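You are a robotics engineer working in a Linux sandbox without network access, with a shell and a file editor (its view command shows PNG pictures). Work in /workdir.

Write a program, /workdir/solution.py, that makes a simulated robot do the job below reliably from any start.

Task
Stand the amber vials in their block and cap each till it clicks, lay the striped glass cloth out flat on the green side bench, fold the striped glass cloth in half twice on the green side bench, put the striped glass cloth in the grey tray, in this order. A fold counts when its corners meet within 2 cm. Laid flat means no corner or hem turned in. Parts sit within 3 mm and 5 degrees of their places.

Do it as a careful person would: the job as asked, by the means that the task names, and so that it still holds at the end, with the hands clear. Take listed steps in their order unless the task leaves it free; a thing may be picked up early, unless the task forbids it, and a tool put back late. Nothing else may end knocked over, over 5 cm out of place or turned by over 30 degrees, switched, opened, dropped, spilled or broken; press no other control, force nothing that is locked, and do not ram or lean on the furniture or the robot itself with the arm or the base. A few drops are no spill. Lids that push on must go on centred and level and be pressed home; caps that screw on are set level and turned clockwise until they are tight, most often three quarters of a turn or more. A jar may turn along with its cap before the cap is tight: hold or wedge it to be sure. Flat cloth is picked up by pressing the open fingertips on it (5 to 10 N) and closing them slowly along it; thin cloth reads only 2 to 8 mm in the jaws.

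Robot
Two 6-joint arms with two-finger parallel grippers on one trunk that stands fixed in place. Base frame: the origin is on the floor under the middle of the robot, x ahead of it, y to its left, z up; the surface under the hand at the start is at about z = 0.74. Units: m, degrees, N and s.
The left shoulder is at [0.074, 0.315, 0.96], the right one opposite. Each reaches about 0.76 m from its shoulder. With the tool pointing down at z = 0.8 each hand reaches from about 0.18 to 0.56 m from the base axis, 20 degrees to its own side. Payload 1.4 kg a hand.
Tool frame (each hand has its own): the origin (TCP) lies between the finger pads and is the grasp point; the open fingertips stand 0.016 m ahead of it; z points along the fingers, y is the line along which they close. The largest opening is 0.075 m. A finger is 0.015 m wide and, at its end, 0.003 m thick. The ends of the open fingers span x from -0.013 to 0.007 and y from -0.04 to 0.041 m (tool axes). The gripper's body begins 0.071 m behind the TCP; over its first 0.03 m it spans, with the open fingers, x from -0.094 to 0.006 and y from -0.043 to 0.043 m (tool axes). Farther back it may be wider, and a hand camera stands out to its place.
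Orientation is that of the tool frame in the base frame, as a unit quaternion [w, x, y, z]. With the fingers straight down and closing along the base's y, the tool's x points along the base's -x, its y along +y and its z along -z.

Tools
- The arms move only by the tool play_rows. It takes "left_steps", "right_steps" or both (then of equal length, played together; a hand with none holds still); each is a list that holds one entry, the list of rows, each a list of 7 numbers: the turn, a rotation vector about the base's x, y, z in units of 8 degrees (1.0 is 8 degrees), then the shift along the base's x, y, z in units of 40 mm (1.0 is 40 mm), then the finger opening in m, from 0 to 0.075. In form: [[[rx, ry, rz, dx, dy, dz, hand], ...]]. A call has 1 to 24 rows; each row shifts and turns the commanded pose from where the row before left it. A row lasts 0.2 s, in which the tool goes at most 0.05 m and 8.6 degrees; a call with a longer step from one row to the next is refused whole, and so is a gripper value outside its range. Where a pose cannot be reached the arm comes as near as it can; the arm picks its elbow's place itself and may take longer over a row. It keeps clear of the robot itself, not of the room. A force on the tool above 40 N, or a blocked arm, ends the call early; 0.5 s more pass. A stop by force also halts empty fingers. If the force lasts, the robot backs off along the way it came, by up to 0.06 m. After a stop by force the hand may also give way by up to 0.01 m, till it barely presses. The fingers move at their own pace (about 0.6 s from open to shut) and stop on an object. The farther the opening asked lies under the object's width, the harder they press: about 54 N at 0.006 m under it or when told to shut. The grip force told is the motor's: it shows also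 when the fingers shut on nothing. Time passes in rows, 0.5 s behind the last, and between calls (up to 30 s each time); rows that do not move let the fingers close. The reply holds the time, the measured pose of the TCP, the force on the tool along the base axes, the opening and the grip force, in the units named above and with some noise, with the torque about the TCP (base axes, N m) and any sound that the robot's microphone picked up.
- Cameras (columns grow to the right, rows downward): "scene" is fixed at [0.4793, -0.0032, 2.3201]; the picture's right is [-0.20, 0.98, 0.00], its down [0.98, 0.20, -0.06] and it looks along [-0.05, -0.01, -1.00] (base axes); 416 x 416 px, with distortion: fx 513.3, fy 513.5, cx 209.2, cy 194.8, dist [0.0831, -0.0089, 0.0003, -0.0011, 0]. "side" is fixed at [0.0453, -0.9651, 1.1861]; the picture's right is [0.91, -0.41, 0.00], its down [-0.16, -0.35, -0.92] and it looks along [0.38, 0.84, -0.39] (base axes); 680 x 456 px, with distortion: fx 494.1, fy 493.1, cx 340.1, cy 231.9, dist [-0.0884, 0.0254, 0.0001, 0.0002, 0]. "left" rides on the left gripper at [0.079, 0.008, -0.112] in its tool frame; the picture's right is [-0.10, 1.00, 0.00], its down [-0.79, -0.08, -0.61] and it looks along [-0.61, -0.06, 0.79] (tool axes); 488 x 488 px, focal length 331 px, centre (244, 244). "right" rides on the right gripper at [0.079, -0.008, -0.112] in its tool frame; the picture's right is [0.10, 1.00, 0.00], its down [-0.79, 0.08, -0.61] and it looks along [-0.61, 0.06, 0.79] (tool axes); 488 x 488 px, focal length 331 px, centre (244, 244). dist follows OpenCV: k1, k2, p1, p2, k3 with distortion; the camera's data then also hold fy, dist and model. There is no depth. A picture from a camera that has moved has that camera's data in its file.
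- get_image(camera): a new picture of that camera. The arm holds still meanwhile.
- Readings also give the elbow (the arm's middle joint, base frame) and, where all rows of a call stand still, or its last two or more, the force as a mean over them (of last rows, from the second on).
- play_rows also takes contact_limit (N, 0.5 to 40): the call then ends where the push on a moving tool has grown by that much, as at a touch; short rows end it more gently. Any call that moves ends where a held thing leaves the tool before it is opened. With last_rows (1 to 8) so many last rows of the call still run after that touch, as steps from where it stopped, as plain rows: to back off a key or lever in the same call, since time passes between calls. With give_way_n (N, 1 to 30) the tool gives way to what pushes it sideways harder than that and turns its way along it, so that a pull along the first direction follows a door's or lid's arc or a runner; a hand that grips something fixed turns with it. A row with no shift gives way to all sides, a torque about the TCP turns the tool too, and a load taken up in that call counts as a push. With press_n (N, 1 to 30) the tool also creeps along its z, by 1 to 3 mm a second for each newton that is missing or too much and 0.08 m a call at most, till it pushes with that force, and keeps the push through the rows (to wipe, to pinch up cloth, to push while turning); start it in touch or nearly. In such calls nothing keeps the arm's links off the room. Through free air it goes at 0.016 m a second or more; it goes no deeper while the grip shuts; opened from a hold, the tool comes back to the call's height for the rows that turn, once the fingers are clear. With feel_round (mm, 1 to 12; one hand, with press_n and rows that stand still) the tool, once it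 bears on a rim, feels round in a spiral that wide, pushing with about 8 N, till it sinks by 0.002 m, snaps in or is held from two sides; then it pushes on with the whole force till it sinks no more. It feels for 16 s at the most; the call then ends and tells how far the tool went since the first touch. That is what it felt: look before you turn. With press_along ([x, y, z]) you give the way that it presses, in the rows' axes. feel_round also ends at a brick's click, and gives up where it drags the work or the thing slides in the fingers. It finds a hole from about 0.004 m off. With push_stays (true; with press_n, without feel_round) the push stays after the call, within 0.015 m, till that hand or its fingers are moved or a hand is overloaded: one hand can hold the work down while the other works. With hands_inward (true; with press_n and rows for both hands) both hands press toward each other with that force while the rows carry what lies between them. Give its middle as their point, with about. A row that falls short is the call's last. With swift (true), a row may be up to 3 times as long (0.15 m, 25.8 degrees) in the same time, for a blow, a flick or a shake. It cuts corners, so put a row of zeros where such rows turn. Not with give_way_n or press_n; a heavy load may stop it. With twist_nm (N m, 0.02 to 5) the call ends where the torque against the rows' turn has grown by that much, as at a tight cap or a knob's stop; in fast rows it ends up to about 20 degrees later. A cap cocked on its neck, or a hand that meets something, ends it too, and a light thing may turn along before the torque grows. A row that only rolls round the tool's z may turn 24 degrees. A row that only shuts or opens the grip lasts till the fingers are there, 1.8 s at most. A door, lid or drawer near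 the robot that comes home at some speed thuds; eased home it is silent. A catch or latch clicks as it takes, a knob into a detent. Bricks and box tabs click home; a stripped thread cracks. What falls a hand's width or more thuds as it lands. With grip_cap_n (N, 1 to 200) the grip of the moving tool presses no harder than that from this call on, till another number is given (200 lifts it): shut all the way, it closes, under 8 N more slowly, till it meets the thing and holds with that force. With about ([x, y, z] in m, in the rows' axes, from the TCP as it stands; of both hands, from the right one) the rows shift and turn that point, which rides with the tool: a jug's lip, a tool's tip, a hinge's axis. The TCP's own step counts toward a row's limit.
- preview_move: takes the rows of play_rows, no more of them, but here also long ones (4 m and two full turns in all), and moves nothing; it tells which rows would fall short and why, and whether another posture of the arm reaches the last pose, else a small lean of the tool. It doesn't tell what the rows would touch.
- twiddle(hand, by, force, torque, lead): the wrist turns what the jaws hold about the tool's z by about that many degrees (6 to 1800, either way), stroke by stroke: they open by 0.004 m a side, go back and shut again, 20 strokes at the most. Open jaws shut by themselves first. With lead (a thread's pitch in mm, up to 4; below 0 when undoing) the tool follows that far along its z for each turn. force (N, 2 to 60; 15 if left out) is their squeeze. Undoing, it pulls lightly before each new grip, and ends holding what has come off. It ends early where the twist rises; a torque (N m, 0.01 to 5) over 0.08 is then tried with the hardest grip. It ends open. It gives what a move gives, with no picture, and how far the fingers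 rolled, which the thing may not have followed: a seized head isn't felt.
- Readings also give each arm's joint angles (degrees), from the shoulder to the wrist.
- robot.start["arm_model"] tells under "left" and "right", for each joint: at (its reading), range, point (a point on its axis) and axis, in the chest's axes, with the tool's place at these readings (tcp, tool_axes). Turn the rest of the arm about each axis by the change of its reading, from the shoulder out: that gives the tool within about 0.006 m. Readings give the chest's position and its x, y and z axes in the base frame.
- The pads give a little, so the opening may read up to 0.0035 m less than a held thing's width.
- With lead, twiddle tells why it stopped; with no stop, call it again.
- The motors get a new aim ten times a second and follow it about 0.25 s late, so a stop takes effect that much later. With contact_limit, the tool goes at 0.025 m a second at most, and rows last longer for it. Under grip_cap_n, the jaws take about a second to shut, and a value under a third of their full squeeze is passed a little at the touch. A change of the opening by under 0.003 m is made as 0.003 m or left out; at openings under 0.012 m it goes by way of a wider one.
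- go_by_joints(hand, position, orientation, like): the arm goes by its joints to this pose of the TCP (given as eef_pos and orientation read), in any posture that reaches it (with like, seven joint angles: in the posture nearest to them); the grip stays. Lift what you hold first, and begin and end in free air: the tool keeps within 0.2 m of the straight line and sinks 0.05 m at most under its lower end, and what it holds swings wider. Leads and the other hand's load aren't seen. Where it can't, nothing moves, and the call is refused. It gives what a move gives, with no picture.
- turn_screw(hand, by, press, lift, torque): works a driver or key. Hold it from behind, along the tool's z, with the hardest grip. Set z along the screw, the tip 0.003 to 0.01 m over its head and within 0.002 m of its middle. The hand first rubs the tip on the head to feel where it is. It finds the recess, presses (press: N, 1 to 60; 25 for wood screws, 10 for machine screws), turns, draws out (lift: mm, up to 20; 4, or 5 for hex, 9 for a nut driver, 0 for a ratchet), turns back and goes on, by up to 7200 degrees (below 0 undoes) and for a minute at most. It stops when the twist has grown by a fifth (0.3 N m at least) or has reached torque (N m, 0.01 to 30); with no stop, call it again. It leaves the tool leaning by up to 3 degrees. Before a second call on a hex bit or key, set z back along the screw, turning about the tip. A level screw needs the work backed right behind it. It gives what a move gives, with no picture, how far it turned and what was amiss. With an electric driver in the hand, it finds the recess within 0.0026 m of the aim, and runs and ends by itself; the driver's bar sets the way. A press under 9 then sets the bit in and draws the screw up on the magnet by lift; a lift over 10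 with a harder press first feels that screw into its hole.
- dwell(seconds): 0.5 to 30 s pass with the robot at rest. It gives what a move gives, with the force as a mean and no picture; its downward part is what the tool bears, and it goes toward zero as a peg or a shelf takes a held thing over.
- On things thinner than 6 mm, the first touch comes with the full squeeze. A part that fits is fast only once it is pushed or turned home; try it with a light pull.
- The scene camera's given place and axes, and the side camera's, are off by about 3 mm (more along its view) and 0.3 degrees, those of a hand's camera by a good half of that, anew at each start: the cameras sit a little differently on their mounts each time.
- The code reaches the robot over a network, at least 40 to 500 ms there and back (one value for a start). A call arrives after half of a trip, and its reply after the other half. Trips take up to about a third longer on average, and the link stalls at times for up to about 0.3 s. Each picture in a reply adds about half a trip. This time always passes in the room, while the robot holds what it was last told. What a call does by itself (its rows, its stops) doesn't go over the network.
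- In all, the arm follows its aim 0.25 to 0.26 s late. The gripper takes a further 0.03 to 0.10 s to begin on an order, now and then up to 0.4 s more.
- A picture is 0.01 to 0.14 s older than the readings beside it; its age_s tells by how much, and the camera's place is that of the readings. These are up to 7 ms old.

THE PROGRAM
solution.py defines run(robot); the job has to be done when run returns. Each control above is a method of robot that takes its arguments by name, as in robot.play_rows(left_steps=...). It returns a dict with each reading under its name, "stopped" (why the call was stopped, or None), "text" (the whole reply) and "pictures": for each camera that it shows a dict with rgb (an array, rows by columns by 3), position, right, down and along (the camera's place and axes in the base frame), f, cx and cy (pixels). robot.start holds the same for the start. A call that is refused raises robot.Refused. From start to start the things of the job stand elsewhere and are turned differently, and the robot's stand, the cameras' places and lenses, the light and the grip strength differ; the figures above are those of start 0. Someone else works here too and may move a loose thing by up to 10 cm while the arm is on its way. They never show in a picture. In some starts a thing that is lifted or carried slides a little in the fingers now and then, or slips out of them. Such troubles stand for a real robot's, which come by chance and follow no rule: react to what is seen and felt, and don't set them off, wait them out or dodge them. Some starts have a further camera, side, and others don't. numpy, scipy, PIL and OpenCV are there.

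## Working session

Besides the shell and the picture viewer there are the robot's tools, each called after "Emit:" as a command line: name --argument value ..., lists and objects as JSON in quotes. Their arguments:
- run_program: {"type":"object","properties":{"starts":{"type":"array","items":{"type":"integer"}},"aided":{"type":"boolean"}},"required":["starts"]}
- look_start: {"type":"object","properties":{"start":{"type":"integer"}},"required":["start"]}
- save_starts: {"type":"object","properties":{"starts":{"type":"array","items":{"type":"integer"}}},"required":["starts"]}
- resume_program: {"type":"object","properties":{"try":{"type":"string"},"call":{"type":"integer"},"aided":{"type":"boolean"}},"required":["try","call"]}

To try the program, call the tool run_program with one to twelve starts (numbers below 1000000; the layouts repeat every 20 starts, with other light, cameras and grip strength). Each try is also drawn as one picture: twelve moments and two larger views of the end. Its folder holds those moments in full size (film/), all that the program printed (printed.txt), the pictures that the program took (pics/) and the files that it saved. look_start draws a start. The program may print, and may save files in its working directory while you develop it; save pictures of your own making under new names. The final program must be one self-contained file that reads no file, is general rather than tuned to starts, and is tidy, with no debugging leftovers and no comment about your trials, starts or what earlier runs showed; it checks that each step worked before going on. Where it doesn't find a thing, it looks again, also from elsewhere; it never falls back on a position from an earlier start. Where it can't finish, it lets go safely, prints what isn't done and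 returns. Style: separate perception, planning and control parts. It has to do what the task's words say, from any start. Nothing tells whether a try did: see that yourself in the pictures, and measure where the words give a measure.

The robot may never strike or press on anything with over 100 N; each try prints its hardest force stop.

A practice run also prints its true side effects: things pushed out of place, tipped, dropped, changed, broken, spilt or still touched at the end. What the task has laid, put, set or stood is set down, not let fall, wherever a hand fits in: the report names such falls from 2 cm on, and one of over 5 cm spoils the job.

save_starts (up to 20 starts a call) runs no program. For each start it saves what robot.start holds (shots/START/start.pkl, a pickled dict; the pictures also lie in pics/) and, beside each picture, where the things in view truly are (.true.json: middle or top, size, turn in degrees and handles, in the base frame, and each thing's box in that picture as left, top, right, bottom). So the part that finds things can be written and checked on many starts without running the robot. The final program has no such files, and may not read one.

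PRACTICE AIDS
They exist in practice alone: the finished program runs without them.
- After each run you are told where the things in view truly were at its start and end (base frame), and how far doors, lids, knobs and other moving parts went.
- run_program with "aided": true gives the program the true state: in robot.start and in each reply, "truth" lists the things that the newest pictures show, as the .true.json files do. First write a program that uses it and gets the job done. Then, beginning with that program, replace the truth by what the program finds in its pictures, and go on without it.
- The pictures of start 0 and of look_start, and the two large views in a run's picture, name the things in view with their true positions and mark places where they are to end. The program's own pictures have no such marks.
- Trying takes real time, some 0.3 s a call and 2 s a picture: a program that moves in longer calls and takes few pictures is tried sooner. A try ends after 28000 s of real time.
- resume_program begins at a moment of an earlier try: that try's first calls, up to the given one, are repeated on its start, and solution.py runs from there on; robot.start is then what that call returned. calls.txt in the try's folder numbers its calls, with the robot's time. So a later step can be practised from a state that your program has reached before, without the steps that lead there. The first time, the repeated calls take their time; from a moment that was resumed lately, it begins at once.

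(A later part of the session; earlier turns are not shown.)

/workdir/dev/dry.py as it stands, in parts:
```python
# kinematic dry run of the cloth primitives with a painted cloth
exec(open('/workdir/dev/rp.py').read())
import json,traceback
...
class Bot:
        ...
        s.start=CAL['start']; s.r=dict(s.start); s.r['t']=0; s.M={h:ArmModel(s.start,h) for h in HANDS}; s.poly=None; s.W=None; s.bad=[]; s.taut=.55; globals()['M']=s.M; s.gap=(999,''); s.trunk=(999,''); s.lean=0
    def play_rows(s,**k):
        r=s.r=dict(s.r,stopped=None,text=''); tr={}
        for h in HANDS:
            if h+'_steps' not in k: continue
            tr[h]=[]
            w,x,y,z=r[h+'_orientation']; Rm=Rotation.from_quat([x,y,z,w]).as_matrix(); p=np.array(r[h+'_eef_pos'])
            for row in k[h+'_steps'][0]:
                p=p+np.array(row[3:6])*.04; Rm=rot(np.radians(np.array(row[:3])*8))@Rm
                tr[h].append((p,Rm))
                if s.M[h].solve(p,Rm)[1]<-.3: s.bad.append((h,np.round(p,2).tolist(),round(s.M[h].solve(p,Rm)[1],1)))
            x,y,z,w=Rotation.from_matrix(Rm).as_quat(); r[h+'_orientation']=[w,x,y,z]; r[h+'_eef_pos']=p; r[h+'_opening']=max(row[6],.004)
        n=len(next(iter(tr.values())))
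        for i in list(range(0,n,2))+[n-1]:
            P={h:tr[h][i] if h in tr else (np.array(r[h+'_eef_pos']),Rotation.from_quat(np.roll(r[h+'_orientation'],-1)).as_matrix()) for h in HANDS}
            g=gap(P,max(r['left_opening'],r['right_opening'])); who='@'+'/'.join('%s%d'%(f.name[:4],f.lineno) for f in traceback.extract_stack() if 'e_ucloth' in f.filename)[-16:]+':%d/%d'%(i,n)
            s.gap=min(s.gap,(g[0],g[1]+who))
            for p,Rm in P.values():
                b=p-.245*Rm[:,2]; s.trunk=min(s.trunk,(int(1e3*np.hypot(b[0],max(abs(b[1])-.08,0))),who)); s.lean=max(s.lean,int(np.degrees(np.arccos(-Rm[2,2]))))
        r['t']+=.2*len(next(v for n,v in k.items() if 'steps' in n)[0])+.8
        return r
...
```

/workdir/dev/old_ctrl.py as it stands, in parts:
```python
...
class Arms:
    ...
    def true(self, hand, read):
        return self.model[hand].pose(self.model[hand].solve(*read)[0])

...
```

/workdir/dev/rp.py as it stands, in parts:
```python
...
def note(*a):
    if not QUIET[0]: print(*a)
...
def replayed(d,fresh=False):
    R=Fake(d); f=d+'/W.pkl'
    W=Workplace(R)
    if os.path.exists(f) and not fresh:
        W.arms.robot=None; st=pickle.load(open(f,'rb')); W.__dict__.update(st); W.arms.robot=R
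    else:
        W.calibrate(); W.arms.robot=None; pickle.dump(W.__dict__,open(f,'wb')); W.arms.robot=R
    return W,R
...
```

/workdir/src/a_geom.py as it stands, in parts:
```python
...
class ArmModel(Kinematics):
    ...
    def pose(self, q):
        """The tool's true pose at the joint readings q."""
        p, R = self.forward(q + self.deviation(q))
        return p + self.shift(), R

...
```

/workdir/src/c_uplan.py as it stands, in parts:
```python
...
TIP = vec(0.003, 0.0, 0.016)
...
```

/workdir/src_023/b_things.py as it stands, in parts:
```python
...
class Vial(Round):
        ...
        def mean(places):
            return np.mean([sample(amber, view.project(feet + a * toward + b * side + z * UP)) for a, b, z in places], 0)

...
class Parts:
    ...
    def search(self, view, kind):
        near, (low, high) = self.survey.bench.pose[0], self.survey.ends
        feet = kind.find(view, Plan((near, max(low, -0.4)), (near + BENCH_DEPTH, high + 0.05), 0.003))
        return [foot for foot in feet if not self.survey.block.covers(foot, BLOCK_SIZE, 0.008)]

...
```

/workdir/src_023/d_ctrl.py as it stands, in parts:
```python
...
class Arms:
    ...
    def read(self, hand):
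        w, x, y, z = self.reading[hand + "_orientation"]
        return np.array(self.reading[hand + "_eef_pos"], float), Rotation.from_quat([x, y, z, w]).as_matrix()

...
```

```bash
cd /workdir; cat > dev/t_lay.py <<'E'
import json,glob,numpy as np
for k in range(20):
    T=json.load(open(glob.glob('/workdir/shots/%d/**/*scene*.true.json'%k,recursive=True)[0])); T=T if isinstance(T,list) else T.get('things',T)
    g=lambda n:[t for t in T if n in t['name']][-1]; c=lambda t:np.array(t.get('centre',t.get('top')))
    turn=lambda t:([v for n,v in t.items() if 'turn' in n or 'yaw' in n][0]+90+90)%180-90
    b,t=g('block'),g('tray'); cl=g('cloth')
    print(k,'edge %.3f ends %.2f %.2f'%(c(b)[0]-.2,c(b)[1]-1.06,c(b)[1]+.32),'block',c(b)[:2],round(turn(b)),'tray',c(t)[:2],round(turn(t)),'cloth',c(cl)[:2])
print([t['name'] for t in T]); print(t); print(b)
E
python3 dev/t_lay.py; grep -h "^survey" runs/023_*/note.txt | cut -c1-230; cat src/c_plan.py | sed -n 1,75p
```

```text
0 edge 0.242 ends -0.68 0.70 block [0.442 0.38 ] 0 tray [ 0.472 -0.409] -4 cloth [ 0.489 -0.044]
1 edge 0.242 ends -0.68 0.70 block [0.442 0.38 ] 0 tray [ 0.496 -0.39 ] 10 cloth [0.484 0.062]
2 edge 0.192 ends -0.68 0.70 block [0.392 0.38 ] 0 tray [ 0.461 -0.309] -17 cloth [ 0.437 -0.021]
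3 edge 0.242 ends -0.88 0.50 block [0.442 0.18 ] 0 tray [ 0.476 -0.535] 19 cloth [ 0.508 -0.197]
4 edge 0.242 ends -0.73 0.65 block [0.442 0.33 ] 0 tray [ 0.43 -0.48] -1 cloth [0.466 0.012]
5 edge 0.142 ends -0.78 0.60 block [0.342 0.28 ] 0 tray [ 0.391 -0.409] -15 cloth [ 0.382 -0.09 ]
6 edge 0.292 ends -0.78 0.60 block [0.492 0.28 ] 0 tray [ 0.511 -0.412] 26 cloth [ 0.552 -0.146]
7 edge 0.192 ends -0.83 0.55 block [0.392 0.23 ] 0 tray [ 0.432 -0.514] 16 cloth [ 0.376 -0.227]
8 edge 0.192 ends -0.53 0.85 block [0.392 0.53 ] 0 tray [ 0.455 -0.147] 0 cloth [0.458 0.165]
9 edge 0.192 ends -0.83 0.55 block [0.392 0.23 ] 0 tray [ 0.505 -0.545] -4 cloth [ 0.403 -0.215]
10 edge 0.192 ends -0.43 0.95 block [0.392 0.63 ] 0 tray [ 0.52 -0.15] -26 cloth [0.405 0.214]
11 edge 0.242 ends -0.78 0.60 block [0.442 0.28 ] 0 tray [ 0.462 -0.444] -21 cloth [ 0.48  -0.158]
12 edge 0.192 ends -0.73 0.65 block [0.392 0.33 ] 0 tray [ 0.493 -0.378] -3 cloth [ 0.445 -0.11 ]
13 edge 0.292 ends -0.93 0.45 block [0.492 0.13 ] 0 tray [ 0.621 -0.606] -21 cloth [ 0.476 -0.306]
14 edge 0.192 ends -0.68 0.70 block [0.392 0.38 ] 0 tray [ 0.495 -0.328] 7 cloth [ 0.427 -0.049]
15 edge 0.242 ends -0.68 0.70 block [0.442 0.38 ] 0 tray [ 0.465 -0.414] -24 cloth [0.418 0.053]
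16 edge 0.242 ends -0.58 0.80 block [0.442 0.48 ] 0 tray [ 0.527 -0.203] -6 cloth [0.521 0.083]
17 edge 0.242 ends -0.58 0.80 block [0.442 0.48 ] 0 tray [ 0.529 -0.265] -18 cloth [0.472 0.045]
18 edge 0.292 ends -0.68 0.70 block [0.492 0.38 ] 0 tray [ 0.558 -0.298] 0 cloth [0.52 0.01]
19 edge 0.242 ends -0.68 0.70 block [0.442 0.38 ] 0 tray [ 0.558 -0.405] 9 cloth [0.44 0.  ]
['amber vial', 'amber vial', 'amber vial', 'amber vial', 'white snap cap', 'white snap cap', 'white snap cap', 'white snap cap', 'striped glass cloth', 'green side bench', 'grey tray', 'long vial block']
{'name': 'grey tray', 'top': [0.558, -0.405, 0.744], 'size': [0.238, 0.308], 'yaw': -81.0}
{'name': 'long vial block', 'centre': [0.442, 0.38, 0.751], 'size': [0.172, 0.052, 0.022], 'yaw': -90.0, 'tilt': 0, 'foot_top_z': [0.74, 0.762], 'box': [186, 243, 208, 294]}
survey [0.96 0.98 1.   0.85 0.99 0.94 0.96 0.72 0.99 0.97] [0.4412 0.3795 0.0005] [ 0.4715 -0.4068 -0.0644] 0.24140134245798983 [-0.69  0.73]
survey [0.96 0.83 0.98 0.98 1.   0.96 0.93 0.95 0.96 0.99] [ 0.3913  0.3805 -0.0004] [ 0.4599 -0.3093 -0.2992] 0.19163264525724844 [-0.7   0.77]
survey [0.94 0.89 0.95 0.92 1.   0.98 0.98 1.   0.94 0.97] [0.4408 0.1806 0.0058] [ 0.4744 -0.5355  0.3374] 0.24113308541611295 [-0.89  0.53]
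survey [0.94 1.   0.97 0.88 0.92 0.83 0.92 0.97 0.92 0.88] [ 0.3421  0.2813 -0.0157] [ 0.3933 -0.4079 -0.2558] 0.14632873277543285 [-0.78  0.63]
survey [0.94 0.98 0.98 0.93 1.   1.   0.93 0.95 0.97 0.99] [0.4902 0.2804 0.0015] [ 0.5078 -0.4114  0.4566] 0.28931920751381507 [-0.79  0.63]
survey [0.95 0.86 0.98 0.98 1.   0.6  0.91 0.88 0.96 0.95] [0.3923 0.5286 0.003 ] [ 0.4537 -0.1486 -0.0038] 0.19145172859224147 [-0.54  0.88]
survey [0.94 0.98 0.97 0.93 1.   0.98 0.93 0.98 0.93 0.99] [ 0.3917  0.2316 -0.002 ] [ 0.5066 -0.5436 -0.0689] 0.1926602936694276 [-0.87  0.57]
survey [0.95 0.95 0.96 0.98 1.   0.99 0.93 0.98 0.96 0.97] [ 0.3924  0.6283 -0.0004] [ 0.5199 -0.1496 -0.4454] 0.19132106294191517 [-0.45  0.97]
survey [0.94 0.98 0.98 0.85 1.   0.97 0.93 0.76 0.93 0.92] [0.44   0.2811 0.0026] [ 0.4604 -0.4425 -0.3684] 0.24032942947299624 [-0.78  0.64]
survey [0.98 0.97 0.98 0.82 0.99 1.   0.96 0.98 0.97 0.98] [0.4912 0.1304 0.0023] [ 0.622  -0.6054 -0.3683] 0.29049212341851965 [-0.97  0.47]
survey [0.96 0.98 0.99 0.86 1.   0.98 0.94 0.95 0.94 0.94] [0.4419 0.4794 0.0013] [ 0.5266 -0.2053 -0.1052] 0.24123743747732254 [-0.59  0.84]
survey [0.94 0.97 0.98 0.98 1.   1.   0.91 1.   0.94 1.  ] [0.491  0.3798 0.0013] [ 0.5581 -0.297  -0.0003] 0.2908232236644687 [-0.69  0.72]


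# =====================================================================================================
# Planning: paths, views and grips
# =====================================================================================================

def line(model, start, end, count):
    """Poses from start to end: straight where the arm can, else by way of its joints."""
    (p0, R0), (p1, R1) = start, end
    turn, parts = rotvec(R1 @ R0.T), np.arange(1, count + 1) / count
    poses = [(p0 + (p1 - p0) * s, rot(turn * s) @ R0) for s in parts]
    if min(model.margin(p, R) for p, R in poses) < min(model.margin(p0, R0), model.margin(p1, R1), 1.5) - 0.2:
        q0, q1 = model.joints(p0, R0), model.joints(p1, R1)
        poses = [model.pose(q0 + (q1 - q0) * s) for s in parts]
    return poses


def plan_rows(models, poses, jaws, stations, speed, turn_speed=38.0):
    """One (position, axes, opening) per row and hand, from the present poses through the stations."""
    hands = [h for h in HANDS if any(h in station for station in stations)]
    tracks, jaws = {h: [] for h in hands}, dict(jaws)
    for station in stations:
        goals = {h: (np.asarray(station[h][0], float), station[h][1]) if h in station else poses[h] for h in hands}
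        jaws.update({h: station[h][2] for h in station if len(station[h]) > 2})
        count = 1
        while True:
            lines = {h: line(models[h], poses[h], goals[h], count) for h in hands}
            excess = max(max(norm(b[0] - a[0]) / speed, np.degrees(norm(rotvec(b[1] @ a[1].T))) / turn_speed)
                         for h in hands for a, b in zip([poses[h]] + lines[h], lines[h])) / 0.2
            if excess <= 1.0 or count > 200:
                break
            count = max(count + 1, int(np.ceil(count * excess)))
        for h in hands:
            tracks[h] += [(p, R, jaws[h]) for p, R in lines[h]]
        poses = goals
    return tracks


def lookout(model, outward, heading):
    """A high pose near the arm's base, turned this many degrees to the arm's own side."""
    side = np.sign(model.base[1])
    return at_height(model.base, 1.0) + 0.22 * direction(side * outward), tool_axes(side * heading, 5)


def gaze(model, target, distance, turn=0.0, tilt=0.0, row=120):
    """A pose from which the hand camera sees the target clear of the fingers, as near to the wishes as the arm gets."""
    sight = model.seat[1] @ unit([0, (row - 244) / 331, 1])
    options = [(abs(t - tilt) + 0.3 * abs(a - turn), t, a) for t in range(-20, 61, 4) for a in turn + np.arange(-90, 91, 15)]
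    for _, t, a in sorted(options):
        R = tool_axes(model.radial(target) + a, t)
        p = target - R @ (distance * sight + model.seat[0])
        if p[2] > BENCH_Z + 0.10 and model.margin(p, R) > 3 and model.distance(p) > 0.17:
            return p, R
    return None


def hand_cloud(model, opening):
    """Points on the fingers, the gripper's body, the wrist and the camera, in the tool's axes."""
    corners = gripper_slabs(opening).reshape(-1, 2, 2, 2, 3)
    steps = [np.array([(1 - s, s) for s in np.linspace(0, 1, n)]) for n in (4, 5, 2)]
    points = np.einsum("ai,bj,ck,nijkx->nabcx", *steps, corners).reshape(-1, 3)
    wrist = [circle(0.036, 10)[0] + (0, 0, z) for z in (-0.1, -0.13, -0.16)]
    camera = model.seat[0] + np.array(np.meshgrid(*[(-0.013, 0.013)] * 3)).reshape(3, -1).T
    rod = np.linspace(model.seat[0], (0.02, 0, model.seat[0][2]), 5) + (0, 0, 0.008)
    return np.vstack([points, *wrist, camera, rod])


class Room:
    """What a hand must keep clear of: posts (x, y, radius, top) on the bench, and the wall behind it."""

    def __init__(self, posts, survey):
        self.posts, self.wall = np.array(posts, float).reshape(-1, 4), survey.bench.pose[0] + BENCH_DEPTH
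        self.on_bench = lambda spot: survey.ends[0] + 0.06 < spot[1] < survey.ends[1] - 0.06

    def clearance(self, points):
```

```bash
cd /workdir; cat src/b_survey.py
```

```text
# =====================================================================================================
# Perception: the bench, the block and the tray, and the arms' calibration on them
# =====================================================================================================

BENCH_DEPTH = 0.60
BLOCK_SIZE, BLOCK_TOP, HOLE_PITCH, HOLE_RADIUS = (0.0525, 0.1724), BENCH_Z + 0.022, 0.0418, 0.0128
TRAY_SIZE, TRAY_FOOT, TRAY_TOP = (0.320, 0.250), (0.3127, 0.2447), BENCH_Z + 0.030
WHOLE_BENCH = Plan((0.05, -1.0), (1.0, 1.1), 0.004)


def circle(radius, count=32):
    normals = np.array([direction(a) for a in np.arange(count) * 360.0 / count])
    return radius * normals, normals


def rectangle(size, z, step, trim):
    """Points along the sides of a rectangle, short of its corners, with their outward normals."""
    points, normals = [], []
    for angle in (0, 90, 180, 270):
        out, half = direction(angle), size[1 - angle // 90 % 2] / 2 - trim
        for along in np.linspace(-half, half, int(2 * half / step) + 2):
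            points.append(out * size[angle // 90 % 2] / 2 + direction(angle + 90) * along + z * UP)
            normals.append(out)
    return np.array(points), np.array(normals)


class Landmark:
    """A thing of known outline that lies on the bench at pose (x, y, yaw in radians).

    Its rise is how much higher than that it lay in the last picture that it was fitted to."""

    def __init__(self, parts, spread):
        """Each part: points, normals, whether it is a hole, and its side (1 or -1: seen only from outside or inside)."""
        self.points, self.normals = (np.vstack([part[i] for part in parts]) for i in (0, 1))
        self.holes, self.sides = (np.concatenate([np.full(len(part[0]), part[i]) for part in parts]) for i in (2, 3))
        self.pose, self.expected, self.spread, self.rise = None, None, vec(*spread), 0.0

    def put(self, pose):
        self.pose, self.expected = vec(*pose), vec(*pose)

    def placed(self, points, pose=None):
        x, y, yaw, rise = (*self.pose, self.rise) if pose is None else pose
        return np.asarray(points, float) @ rot([0, 0, yaw]).T + (x, y, rise)

    def covers(self, points, size, margin):
        local = (np.asarray(points, float)[..., :2] - self.pose[:2]) @ rot([0, 0, self.pose[2]])[:2, :2]
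        return np.all(np.abs(local) < np.array(size) / 2 + margin, axis=-1)

    def outline(self, view):
        """Numbers, points and normals of the part of the outline that faces this camera."""
        points, normals = self.placed(self.points), self.normals @ rot([0, 0, self.pose[2]]).T
        offsets = points - view.position
        near = (offsets @ view.axes[:, 2] > 0.05) & (np.linalg.norm(offsets, axis=1) < view.range)
        shown = np.nonzero(near & (self.sides * np.sum(offsets * normals, axis=1) <= 0))[0]
        return shown, points[shown], normals[shown]

    def sight(self, view, reach):
        shown, points, normals = self.outline(view)
        pixels, across, found = trace_edges(view, view.green, points, normals, reach)
        holes = self.holes[shown]
        pixels[holes], _, found[holes] = trace_edges(view, [view.light], points[holes], normals[holes], reach)
        return self.points[shown[found]], pixels[found], across[found]

    def misfit(self, view, sighting, pose=None):
        points, pixels, across = sighting
        return np.sum((view.project(self.placed(points, pose)) - pixels) * across, axis=1)

    def agreement(self, view):
        """What share of the outline in view lies on an edge."""
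        shown = np.sum(sample(view.clear, view.project(self.outline(view)[1])) > 0.99)
        return np.sum(np.abs(self.misfit(view, self.sight(view, 2))) < 1.2) / max(shown, 30)

    def follow(self, view, reaches=(6, 3, 2), rise=1e-5):
        """Fits the pose to this one picture, and the rise within about the given one. Tells how well they then agree."""
        for reach in reaches:
            sighting, before, spread = self.sight(view, reach), vec(*self.pose, 0), vec(0.01, 0.01, 0.01, rise)
            fit = least_squares(lambda pose: np.r_[self.misfit(view, sighting, pose), (pose - before) / spread],
                                vec(*self.pose, self.rise), loss="soft_l1", f_scale=0.5, x_scale=0.001).x
            self.pose, self.rise = fit[:3], fit[3]
        return self.agreement(view)


def make_bench():
    along = np.arange(-1.1, 1.1, 0.02)[:, None] * vec(0, 1, 0) + BENCH_Z * UP
    return Landmark([(along + vec(x, 0, 0), np.tile(vec(way, 0, 0), (len(along), 1)), False, 0)
                     for x, way in ((0.0, 1), (BENCH_DEPTH, -1))], (0.015, 0.001, 0.0005))


def hole_centres():
    return np.array([vec(0, (i - 1.5) * HOLE_PITCH, BLOCK_TOP) for i in range(4)])


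def make_block():
    rim, normals = circle(HOLE_RADIUS, 16)
    return Landmark([(*rectangle(BLOCK_SIZE, BLOCK_TOP, 0.006, 0.004), False, 0)]
                    + [(rim + centre, normals, True, 0) for centre in hole_centres()], (0.012, 0.012, 0.1))


def make_tray():
    return Landmark([(*rectangle(TRAY_SIZE, TRAY_TOP, 0.012, 0.025), False, -1),
                     (*rectangle(TRAY_FOOT, BENCH_Z, 0.012, 0.025), False, 1)], (0.012, 0.012, 0.1))


def find_bench_edge(view):
    """x of the bench's near edge: the place where a strip as deep as the bench is greenest."""
    profile = np.nansum(greenness(view, WHOLE_BENCH.pixels(view, BENCH_Z)) > 0.5, axis=1).astype(float)
    depth = int(round(BENCH_DEPTH / WHOLE_BENCH.cell))
    strips = np.convolve(np.minimum(profile, 60), np.ones(depth), "valid")
    return WHOLE_BENCH.point((np.argmax(strips) - 0.5, 0))[0] if strips.max() > 40 * depth else None


def find_bench_ends(views, near):
    """The lowest and the highest y at which the pictures show the bench."""
    plan = Plan((near + 0.05, -1.2), (near + BENCH_DEPTH - 0.05, 1.3), 0.01)
    bare = np.any([greenness(view, plan.pixels(view, BENCH_Z)) > 0.6 for view in views], axis=0)
    return plan.xy[0, np.nonzero(largest(ndimage.binary_opening(bare, iterations=3)).any(axis=0))[0][[0, -1]], 1]


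def find_box(view, size, z, yaws):
    """Best match, as (score, pose), for a rectangle of this size that is not green and has bare bench round it."""
    plan, pixels = WHOLE_BENCH, WHOLE_BENCH.pixels(view, z)
    level = greenness(view, pixels)
    lit = np.clip((sample(view.light, pixels) - view.bench_light + 1.0) / 0.5, 0, 1)
    bare = np.nan_to_num(np.clip(2 * level - 0.9, -0.5, 0.5)).astype(np.float32)
    solid = np.where(bare < 0, -bare * lit * (sample(view.red, pixels) < 0.3), -bare).astype(np.float32)
    reach = int(0.7 * np.hypot(*size) / plan.cell)
    offsets = np.stack(np.mgrid[-reach:reach + 1, -reach:reach + 1], axis=-1) * plan.cell
    best = (0.0, None)
    for yaw in np.radians(yaws):
        beyond = (np.abs(offsets @ rot([0, 0, yaw])[:2, :2]) - np.array(size) / 2).max(axis=-1)
        inside, ring = beyond < 0, (beyond > 0.002) & (beyond < 0.14 * max(size))
        score = sum(cv2.filter2D(image, -1, (kernel / kernel.sum()).astype(np.float32), borderType=cv2.BORDER_CONSTANT)
                    for image, kernel in ((solid, inside), (bare, ring)))
        peak = np.unravel_index(score.argmax(), score.shape)
        if score[peak] > best[0]:
            best = (float(score[peak]), vec(*plan.point(peak)[:2], yaw))
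    return best


class Survey:
    """The landmarks, and the arms' errors with which the hand cameras see them at the same places from everywhere."""

    PLAY = np.radians(0.12)

    def __init__(self, models):
        self.models, self.views, self.tips, self.ends = models, [], {}, None
        self.bench, self.block, self.tray = make_bench(), make_block(), make_tray()

    def landmarks(self):
        return [mark for mark in (self.bench, self.block, self.tray) if mark.pose is not None]

    def views_of(self, hand):
        return [view for view in self.views if view.model is self.models[hand]]

    def align_wrist(self, hand):
        """A first guess: the wrist offsets with which the landmarks' outlines part green from not green."""
        model = self.models[hand]
        grid = np.radians(np.stack(np.meshgrid(*[np.linspace(-6, 6, 11)] * 3), axis=-1).reshape(-1, 3))
        score = -np.sum(grid ** 2, axis=1) * 500
        for view in self.views_of(hand):
            level = np.where(view.clear > 0, np.clip(view.green / view.bench_green, 0, 1) - 0.5, 0)
            level = np.pad(cv2.GaussianBlur(level.astype(np.float32), (0, 0), 4), 1)
            cameras = []
            for joint in (3, 4, 5):
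                model.errors[joint] += 0.01
                cameras.append(model.camera(*model.pose(view.joints)))
                model.errors[joint] -= 0.01
            for mark in self.landmarks():
                shown, points, normals = mark.outline(view)
                for way in (-1, 1):
                    probes = (points + way * 0.008 * normals)[~mark.holes[shown]]
                    base = view.project(probes)
                    slopes = np.array([view.project(probes, camera) - base for camera in cameras]) / 0.01
                    index = np.clip(base + np.tensordot(grid, slopes, 1) + 1.5, 0, len(level) - 1).astype(int)
                    score += way * level[index[..., 1], index[..., 0]].sum(axis=1)
        model.errors[3:6] += grid[score.argmax()]

    def adjust(self, reaches):
        """Least squares over the arms' errors, the landmarks' poses and each picture's play in the joints."""
        marks = self.landmarks()
        unknowns = [self.models[h].errors for h in HANDS] + [m.pose for m in marks] + [v.play for v in self.views]
        spread = np.concatenate([ArmModel.SPREAD] * 2 + [m.spread for m in marks] + [[self.PLAY] * 6] * len(self.views))
        prior = np.concatenate([ArmModel.USUAL] * 2 + [m.expected for m in marks] + [np.zeros(6 * len(self.views))])
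        places = np.split(np.arange(len(prior)), np.cumsum([len(u) for u in unknowns])[:-1])

        def add(misfit, involved, sigma, scale):
            errors, slopes = misfit(), []
            for k in involved:
                for j in range(len(unknowns[k])):
                    unknowns[k][j] += 1e-6
                    slopes.append((misfit() - errors) / 1e-6)
                    unknowns[k][j] -= 1e-6
            columns, slopes = np.concatenate([places[k] for k in involved]), np.array(slopes)
            weighted = slopes / (1 + (errors / scale) ** 2) / sigma ** 2
            normal[np.ix_(columns, columns)] += weighted @ slopes.T
            pull[columns] -= weighted @ errors

        def misfits(view, seen):
            return np.concatenate([mark.misfit(view, sighting) for mark, sighting in zip(marks, seen)])

        for reach in reaches:
            sightings = [[mark.sight(view.refresh(), reach) for mark in marks] for view in self.views]
            for _ in range(2):
                normal, pull = np.diag(spread ** -2), (prior - np.concatenate(unknowns)) / spread ** 2
                for arm, hand in enumerate(HANDS):
                    model, views = self.models[hand], self.views_of(hand)
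                    if self.tips.get(hand) is not None:
                        add(lambda: np.ravel(views[0].project(FINGERTIPS, model.true_seat()) - self.tips[hand]),
                            [arm], 0.6, 20.0)
                    for view in views:
                        number = self.views.index(view)
                        add(lambda: misfits(view.refresh(), sightings[number]),
                            [arm, *range(2, 2 + len(marks)), 2 + len(marks) + number], 1.2, reach / 4)
                step = np.linalg.solve(normal, pull)
                for unknown, columns in zip(unknowns, places):
                    unknown += step[columns]
        for view in self.views:
            view.refresh()
```

```bash
cd /workdir; cat dev/t_f1.py; cat dev/rp.py; grep -A12 "^FOLD 1" runs/026_start230/note.txt | cut -c1-260 | head -30
```

```text
import re,sys,glob,numpy as np
def C(l): return np.array(eval(re.search(r'\[\[.*\]\]',l).group(0)),float)
for run in sys.argv[1:]:
  for d in sorted(glob.glob('/workdir/runs/%s_start*'%run)):
    L=open(d+'/note.txt',errors='ignore').read().split('\n'); on=False
    for l in L:
        if l.startswith('FOLD 1'): on=True; up=None; b=last; lay=''
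        if on and l.startswith('T turned') and '[[' in l: up=C(l)
        if on and l.startswith('  midline'): mid=np.array(eval(l[10:]))
        if on and l.startswith('  lay'): lay=l.strip()[9:]
        if l.startswith('T look') and '[[' in l:
            last=C(l)
            if on and up is not None:
                near=b[:,0]<b[:,0].mean(); left=b[:,1]>b[:,1].mean(); s=''
                for lf in (1,0):
                    i=[k for k in range(4) if near[k] and left[k]==lf]; j=[k for k in range(4) if not near[k] and left[k]==lf]
                    if len(i)==1==len(j):
                        i,j=i[0],j[0]; m=np.r_[mid[1-lf],740]
                        s+=' | c%d,c%d hang %s %s -> %s'%(i,j,(up[i]-m).astype(int).tolist(),(up[j]-m).astype(int).tolist(),(last[i]-last[j]).astype(int).tolist())
                print(d[-3:],int(min(np.linalg.norm(b[0]-b[2]),np.linalg.norm(b[1]-b[3]))),lay[-9:],s.replace(', ',','))
            on=False
# replay helpers: W,R = replayed(rundir) gives a calibrated Workplace; R.view(n) gives the picture of call n
exec(open('/workdir/dev/lib.py').read())
for _f in sorted(glob.glob('/workdir/src/[a-e]_*.py')): exec(compile(open(_f).read(),_f,'exec'))
import time
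QUIET=[not os.environ.get("V")]
def note(*a):
    if not QUIET[0]: print(*a)
def dbg(*a,**k): pass
def truth_near(p): return ''
class Fake:
    class Refused(Exception): pass
    def __init__(s,d):
        s.d=d; s.L,P=loadpics(d); s.n=0; s.last={}; s.truths={}
        for i,c,p,last,t in P: s.L[i][2]['pictures'][c]=p; s.last[i]=last; s.truths[i]=t
        s.start=s.L[0][2]
    def __getattr__(s,name):
        def f(**k):
            if name=='go_by_joints' and s.L[s.n+1][0]!=name: return s.L[s.n][2]
            s.n+=1; assert s.L[s.n][0]==name,(s.n,name,s.L[s.n][0]); return s.L[s.n][2]
        return f
    def view(s,n,models,**o):
        (c,p),=s.L[n][2]['pictures'].items()
        return HandView(p,models[c],s.last[n][c+'_opening'],**o) if c in HANDS else View(p)
    def views(s,models,cams=HANDS,first=1,**o):
        for n in range(first,len(s.L)):
            if s.L[n][0]=='get_image' and s.L[n][1]['camera'] in cams: yield n,s.view(n,models,**o)
def replayed(d,fresh=False):
    R=Fake(d); f=d+'/W.pkl'
    W=Workplace(R)
    if os.path.exists(f) and not fresh:
        W.arms.robot=None; st=pickle.load(open(f,'rb')); W.__dict__.update(st); W.arms.robot=R
    else:
        W.calibrate(); W.arms.robot=None; pickle.dump(W.__dict__,open(f,'wb')); W.arms.robot=R
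    return W,R
def dots(im,px,col,r=1):
    for q in px: cv2.circle(im,tuple(int(round(a)) for a in np.clip(q,-99,1999)),r,col,-1)
FOLD 1 {'lean1': 22.0}
  midline [[449.0, 279.0], [455.0, -191.0]]
  pressed ('l', array([-1., -0., -1.]), array([-89.,  18.]), 9.9, -0.24) ('r', array([ 1., -0.,  0.]), array([91., 18.]), 9.3, 0.22)
  lifted ('l', 0.0023) ('r', 0.0023)
T turned # 196 t None [[448,-203,811],[437,-183,758],[439,286,774],[448,271,770]] 0.13 top 0.939 d01,32,03,12,02,13 57 17 475 469 490 454
  lay -1.0 top 0.151 run 0.321
T look # 209 t None [[422,-193,748],[428,-136,741],[449,295,743],[455,278,746]] 0.52 top 0.757 d01,32,03,12,02,13 57 18 472 431 488 414
Q 0.51 [470. 137. 489. 156.] [0.96 0.01 0.   0.66] 44 9 
  folded False
FOLD 2 {'share': 0.62, 'press': 8.0, 'wide2': 0.062, 'lean2': 22.0}
  middle [ 0.346  0.049  0.74  -1.405 18.     0.   ]
  pressed ('r', array([0., 2., 2.]), array([-1., 18.]), 13.5, 0.28)
  lifted ('r', 0.0033)
```

```bash
cd /workdir; cat > dev/t_roll.py <<'E'
exec(open('/workdir/dev/rp.py').read())
import re
def C(l): return np.array(eval(re.search(r'\[\[.*\]\]',l).group(0)),float)
for run in sys.argv[1:]:
  for d in sorted(glob.glob('/workdir/runs/%s_start*'%run)):
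    T=open(d+'/note.txt',errors='ignore').read().split('\n')
    if not any(l.startswith('FOLD 1') for l in T): continue
    W,R=replayed(d); L=R.L; on=False
    for l in T:
        if l.startswith('T look') and '[[' in l: last=C(l); n0=int(l.split()[3])
        if l.startswith('FOLD 1'): on=True
        if on and l.startswith('  midline'): mid=np.array(eval(l[10:]))
        if on and l.startswith('TROUBLE'): on=False
        if on and l.startswith('T turned') and '[[' in l:
            on=False; up=C(l); n1=int(l.split()[3]); b=last
            calls=[n for n in range(n0,n1) if L[n][0]=='play_rows']
            k=[i for i,n in enumerate(calls) if L[n][2]['left_opening']<.02][0]
            for lf,h in ((1,'left'),(0,'right')):
                near=b[:,0]<b[:,0].mean(); left=b[:,1]>b[:,1].mean()
                i=[q for q in range(4) if near[q] and left[q]==lf][0]; j=[q for q in range(4) if not near[q] and left[q]==lf][0]
                s=''
                for n in calls[k-3:k+2]:
                    W.arms.reading=L[n][2]; p,Rm=W.arms.pose(h); t=(p+Rm@TIP)*1e3; y=Rm[:,1]*np.sign(Rm[0,1])
                    s+=' |%5.1f %4.1f r%4.1f'%(t[0]-mid[1-lf][0],t[2]-740,np.degrees(np.arcsin(y[2])))
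                print(d[-3:],h[0],'mid-true %3d'%(mid[1-lf][0]-(b[i,0]+b[j,0])/2),'near-far z %4d'%(up[i,2]-up[j,2]),s,'F',np.round(L[calls[k-1]][2][h+'_force']),L[calls[k+1]][2][h+'_opening'])
E
time python3 dev/t_roll.py 023 026
```

```text
160 l mid-true  26 near-far z  -42  | -1.6 16.0 r-0.3 | -2.4  2.6 r 0.1 | -3.0  1.7 r-0.2 | -4.6  1.6 r-0.6 | -1.7 22.5 r 0.2 F [-1.  0. 10.] 0.0025
160 r mid-true   5 near-far z    0  |  2.1 16.5 r-0.4 |  0.9  1.0 r 0.0 |  0.2  0.1 r-0.0 | -1.3  0.0 r-0.5 |  3.7 20.8 r 0.1 F [-1. -1. 11.] 0.002
162 l mid-true   6 near-far z   -1  | -1.3 14.9 r 0.3 | -2.9  1.7 r-0.2 | -3.7  0.4 r-0.5 | -3.3  2.6 r-0.5 | -4.7  1.2 r-0.7 F [ 1.  0. 10.] 0.0024
162 r mid-true   5 near-far z   -1  | -0.5 14.9 r-0.2 |  0.8  1.5 r-0.0 |  0.2  0.3 r-0.2 |  1.6  2.9 r 0.0 | -0.3  1.3 r-0.3 F [ 0.  1. 12.] 0.001
162 l mid-true   4 near-far z   -5  | -0.3 15.4 r 0.1 | -0.7  1.5 r-0.1 | -1.5  0.4 r-0.3 | -3.5  0.6 r-0.6 |  0.8 19.9 r 0.2 F [ 1. -0. 12.] 0.0019
162 r mid-true  -3 near-far z  -16  |  0.4 14.9 r-0.1 |  1.6  1.8 r 0.1 |  0.8  0.6 r 0.0 | -0.7  0.5 r-0.3 |  2.0 20.3 r 0.3 F [ 1.  0. 12.] 0.0019
162 l mid-true  -1 near-far z    5  |  1.2 16.4 r 0.1 |  0.4  1.8 r 0.1 | -0.2  0.7 r-0.1 | -2.5  0.2 r-0.5 |  2.9 21.4 r 0.4 F [ 1.  0. 11.] 0.0022
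162 r mid-true   8 near-far z  -66  | -0.2 13.6 r-0.1 | -1.0  1.8 r 0.1 | -1.8  0.4 r-0.1 |  0.1  0.3 r 0.1 | -0.1 19.7 r-0.2 F [ 0.  0. 11.] 0.0024
163 l mid-true  -1 near-far z    0  |  0.8 13.9 r-0.0 |  0.2  0.1 r 0.1 | -1.1 -1.5 r-0.3 | -3.3 -1.9 r-0.8 | -0.2 19.9 r-0.3 F [0. 1. 9.] 0.0021
163 r mid-true  -6 near-far z    4  | -2.0 14.2 r-0.1 | -0.6  1.0 r 0.4 | -1.4  0.3 r 0.3 | -1.8  0.1 r 0.0 |  1.8 21.4 r 0.5 F [ 1. -1. 11.] 0.0023
166 l mid-true   3 near-far z  -14  | -0.0 13.9 r 0.1 |  0.5  2.4 r 0.1 | -0.4  1.3 r-0.1 |  1.8  1.0 r 0.3 |  0.1 20.3 r 0.1 F [ 1.  0. 10.] 0.002
166 r mid-true  -7 near-far z    1  | -1.6 13.4 r 0.0 |  2.0  2.7 r 0.7 |  1.0  1.6 r 0.4 |  1.0  1.2 r 0.3 | -1.0 18.9 r 0.2 F [ 1. -1. 11.] 0.0024
166 l mid-true   6 near-far z  -16  | -1.7 14.6 r-0.1 |  0.5  2.3 r 0.4 | -0.0  1.3 r 0.2 | -0.6  1.1 r-0.1 |  1.9 23.3 r 0.7 F [-1.  0. 10.] 0.0024
166 r mid-true  -5 near-far z   10  |  2.4 16.5 r 0.6 |  0.6  2.0 r 0.3 | -0.2  0.9 r 0.2 | -0.1  0.8 r-0.1 |  0.9 20.9 r 0.0 F [-1. -0. 11.] 0.0024
168 l mid-true   4 near-far z   -1  |  0.5 14.1 r 0.2 | -0.5  1.6 r-0.1 | -1.3  1.0 r-0.1 | -4.0  0.7 r-0.6 | -1.6 20.6 r 0.0 F [-0.  0. 12.] 0.0015
168 r mid-true   3 near-far z  -15  | -0.8 15.8 r-0.1 |  0.8  1.1 r 0.2 | -0.3 -0.5 r-0.1 | -3.0 -0.7 r-0.6 | -0.1 18.6 r 0.2 F [ 2. -0.  9.] 0.0017
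171 l mid-true   0 near-far z    0  | -1.6 15.4 r-0.0 | -0.3  2.5 r-0.0 | -1.2  1.6 r-0.2 | -3.4  1.0 r-0.8 |  1.3 21.1 r 0.5 F [-0.  0. 10.] 0.0024
171 r mid-true -14 near-far z   -4  |  0.4 14.9 r 0.2 | -0.8  0.7 r-0.4 | -1.1 -0.4 r-0.3 |  8.4 -0.5 r 1.7 |  3.1 18.7 r 0.4 F [-1. -0. 10.] 0.0024
171 l mid-true   0 near-far z    3  |  0.0 15.1 r-0.1 |  0.3  2.1 r 0.1 | -0.5  0.9 r-0.1 | -4.9  0.7 r-1.1 |  2.0 20.9 r 0.5 F [-0. -0. 11.] 0.002
171 r mid-true   8 near-far z  -10  |  0.1 13.5 r-0.1 |  0.7  0.7 r-0.2 |  0.5  0.3 r-0.2 | -1.1 -0.1 r-0.4 |  1.8 18.5 r-0.0 F [ 2. -0. 12.] 0.002
173 l mid-true   1 near-far z    5  |  0.9 15.7 r 0.3 |  0.2  1.1 r 0.2 | -0.6 -0.4 r-0.1 |  0.9  2.1 r 0.1 | -0.1  0.5 r-0.0 F [ 0.  1. 10.] 0.0025
173 r mid-true   8 near-far z   -7  |  1.2 15.8 r 0.3 |  0.8  0.9 r 0.2 |  0.0 -0.2 r 0.2 | -2.0  1.3 r-0.4 | -2.7  0.3 r-0.5 F [ 1. -1. 12.] 0.0022
178 l mid-true  -3 near-far z   -5  | -0.7 14.6 r-0.2 |  0.1  1.4 r 0.1 | -1.2 -0.0 r-0.2 | -3.2 -0.7 r-0.6 | -2.5 17.4 r-0.3 F [ 0. -0.  9.] 0.0022
178 r mid-true  -8 near-far z    8  | -0.3 13.7 r-0.4 |  0.8  2.0 r 0.2 | -0.0  1.1 r 0.1 |  0.9  0.8 r 0.4 | -3.0 15.1 r-0.4 F [ 0.  0. 11.] 0.0022
208 l mid-true  16 near-far z  -34  |  1.2 15.9 r 0.4 | -0.3  3.3 r-0.1 | -0.1  2.7 r 0.0 | -0.9  2.3 r-0.2 | -1.4 21.0 r 0.2 F [ 1.  1. 14.] 0.0034
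208 r mid-true   2 near-far z    1  | -1.3 15.9 r 0.2 |  1.0  1.0 r 0.5 |  0.0 -0.7 r 0.2 | -4.4 -1.1 r-0.8 |  2.5 19.6 r 0.3 F [-1.  0. 10.] 0.0027
216 l mid-true   4 near-far z   -2  | -1.0 14.8 r 0.1 | -0.1  2.7 r 0.4 | -1.0  1.6 r 0.1 | -5.3  1.8 r-0.8 | -1.1 20.5 r-0.1 F [-1.  1. 10.] 0.0027
216 r mid-true   1 near-far z    2  |  0.8 15.4 r 0.4 | -0.5  0.9 r-0.1 | -1.0  0.5 r-0.3 | -1.0  0.5 r-0.3 |  1.4 20.7 r 0.1 F [-1.  0. 11.] 0.0024
218 l mid-true   3 near-far z   -6  |  2.6 15.0 r 0.2 |  1.1  2.6 r-0.1 | -0.3  0.9 r-0.5 | -0.5  0.5 r-0.5 |  2.2 17.4 r-0.4 F [ 2.  0. 11.] 0.0026
218 r mid-true -10 near-far z  -17  | -3.5 15.4 r-0.1 | -1.2  2.0 r 0.3 | -1.9  0.7 r 0.1 |  0.2  0.7 r 0.4 | -2.6 18.8 r-0.1 F [ 0.  1. 14.] 0.0026
230 l mid-true  -2 near-far z    4  |  0.8 13.4 r 0.0 | -0.1  0.3 r-0.1 | -0.7 -0.7 r-0.3 | -0.9 -1.1 r-0.2 |  0.7 19.6 r 0.4 F [ 1.  1. 10.] 0.0023
230 r mid-true  12 near-far z  -53  |  0.7 15.8 r 0.3 |  1.9  1.8 r 0.5 |  1.3  0.3 r 0.5 |  0.8 -0.1 r 0.3 |  0.8 21.7 r 0.3 F [1. 0. 9.] 0.0023
238 l mid-true  24 near-far z  -53  | -0.5 15.1 r 0.2 |  1.0  2.2 r 0.4 | -0.2  0.8 r 0.1 | -3.2  0.2 r-0.7 | -1.6 16.6 r-0.1 F [ 2.  0. 11.] 0.0021
238 r mid-true   3 near-far z    3  |  1.1 16.1 r-0.2 |  1.0  1.6 r 0.1 |  0.2  0.9 r-0.1 | -1.0  0.9 r-0.1 |  0.5 16.9 r-0.1 F [ 1.  0. 10.] 0.0021
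238 l mid-true  12 near-far z   -5  | -0.9 12.9 r-0.6 |  2.4  2.3 r 0.6 |  1.8  0.9 r 0.5 |  1.0  0.1 r 0.2 |  0.8 19.5 r 0.0 F [ 0. -0. 10.] 0.0024
238 r mid-true  -9 near-far z   29  | -1.5 14.9 r-0.1 | -0.4  2.1 r 0.2 | -1.3  0.5 r-0.1 |  1.8  0.6 r 0.5 | -1.9 15.4 r-0.6 F [-2. -1. 10.] 0.0021
248 l mid-true  -3 near-far z   -5  |  1.3 13.4 r 0.1 |  0.4  2.2 r 0.3 | -0.4  1.0 r 0.1 | -0.8  3.1 r-0.3 | -1.4  1.8 r-0.2 F [ 0. -1. 11.] 0.0025
248 r mid-true -18 near-far z   48  |  0.9 14.9 r-0.1 |  2.6  1.0 r 0.2 |  1.6 -0.6 r-0.1 |  2.8  1.9 r-0.0 |  0.6  0.0 r-0.4 F [ 0.  1. 11.] 0.0023
250 l mid-true   0 near-far z  -11  | -0.9 15.2 r-0.2 |  0.1  1.2 r-0.0 | -0.7  0.1 r-0.1 | -2.8 -0.1 r-0.6 |  0.8 18.7 r-0.0 F [ 0.  1. 14.] 0.0023
250 r mid-true   4 near-far z    5  | -0.8 14.9 r 0.1 | -0.9  2.5 r 0.0 | -2.4  1.4 r-0.3 | -3.8  1.4 r-0.6 | -0.1 22.3 r 0.1 F [-0.  0. 12.] 0.0025
258 l mid-true  -2 near-far z   -2  |  1.1 15.8 r 0.2 | -2.7  1.3 r-0.2 | -3.5 -0.3 r-0.4 | -3.4  1.8 r-0.4 | -4.5  0.4 r-0.7 F [ 2. -1. 10.] 0.0027
258 r mid-true  -7 near-far z    0  |  1.8 13.4 r-0.1 |  2.2  1.5 r 0.0 |  1.1  0.5 r-0.0 |  4.4  2.8 r 0.5 |  3.5  1.5 r 0.3 F [-1.  0. 12.] 0.0023
268 l mid-true  -1 near-far z    0  | -0.2 15.1 r 0.1 | -1.1  2.4 r 0.2 | -2.4  1.3 r-0.0 | -2.9  3.2 r-0.1 | -3.6  2.0 r-0.2 F [-0.  0. 13.] 0.0024
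268 r mid-true -29 near-far z   41  |  2.2 14.9 r 0.2 |  1.2  0.7 r-0.0 |  0.5 -0.8 r-0.2 | -3.1  1.6 r-1.0 | -4.4  0.0 r-1.2 F [ 1.  0. 12.] 0.0021
270 l mid-true  -1 near-far z    2  | -0.6 15.3 r 0.3 |  1.2  0.5 r 0.3 |  0.6 -0.5 r 0.2 |  0.9  0.9 r-0.2 |  0.3 -0.1 r-0.2 F [-0. -0. 10.] 0.0022
270 r mid-true   6 near-far z  -35  |  0.9 15.2 r 0.3 |  0.5  1.7 r 0.3 |  0.1  0.5 r 0.3 |  2.6  2.8 r 0.8 |  1.5  1.3 r 0.4 F [-0.  0. 12.] 0.0025
276 l mid-true   5 near-far z   -6  | -2.0 14.0 r-0.1 | -0.3  2.0 r 0.1 | -0.9  1.2 r-0.0 | -2.1  1.2 r-0.4 | -1.8 19.6 r 0.2 F [-0. -1. 13.] 0.0025
276 r mid-true   0 near-far z    8  |  1.0 14.8 r-0.0 |  0.6  0.7 r-0.2 |  0.3  0.3 r-0.1 | -0.7  0.4 r-0.4 |  4.6 23.1 r 0.5 F [-0. -0.  9.] 0.0024
278 l mid-true   6 near-far z   -9  |  1.7 16.6 r 0.2 | -0.5  1.3 r-0.4 | -1.5  0.2 r-0.5 | -0.7  2.3 r-0.4 | -2.3  0.6 r-0.7 F [ 1.  0. 10.] 0.0024
278 r mid-true   3 near-far z    3  | -1.8 15.8 r 0.4 | -1.2  1.2 r-0.1 | -2.1  0.5 r-0.3 | -2.0  1.9 r-0.4 | -2.6  0.7 r-0.6 F [-1. -0. 12.] 0.0024
real	2m42.622s
user	2m35.365s
sys	0m4.980s
```

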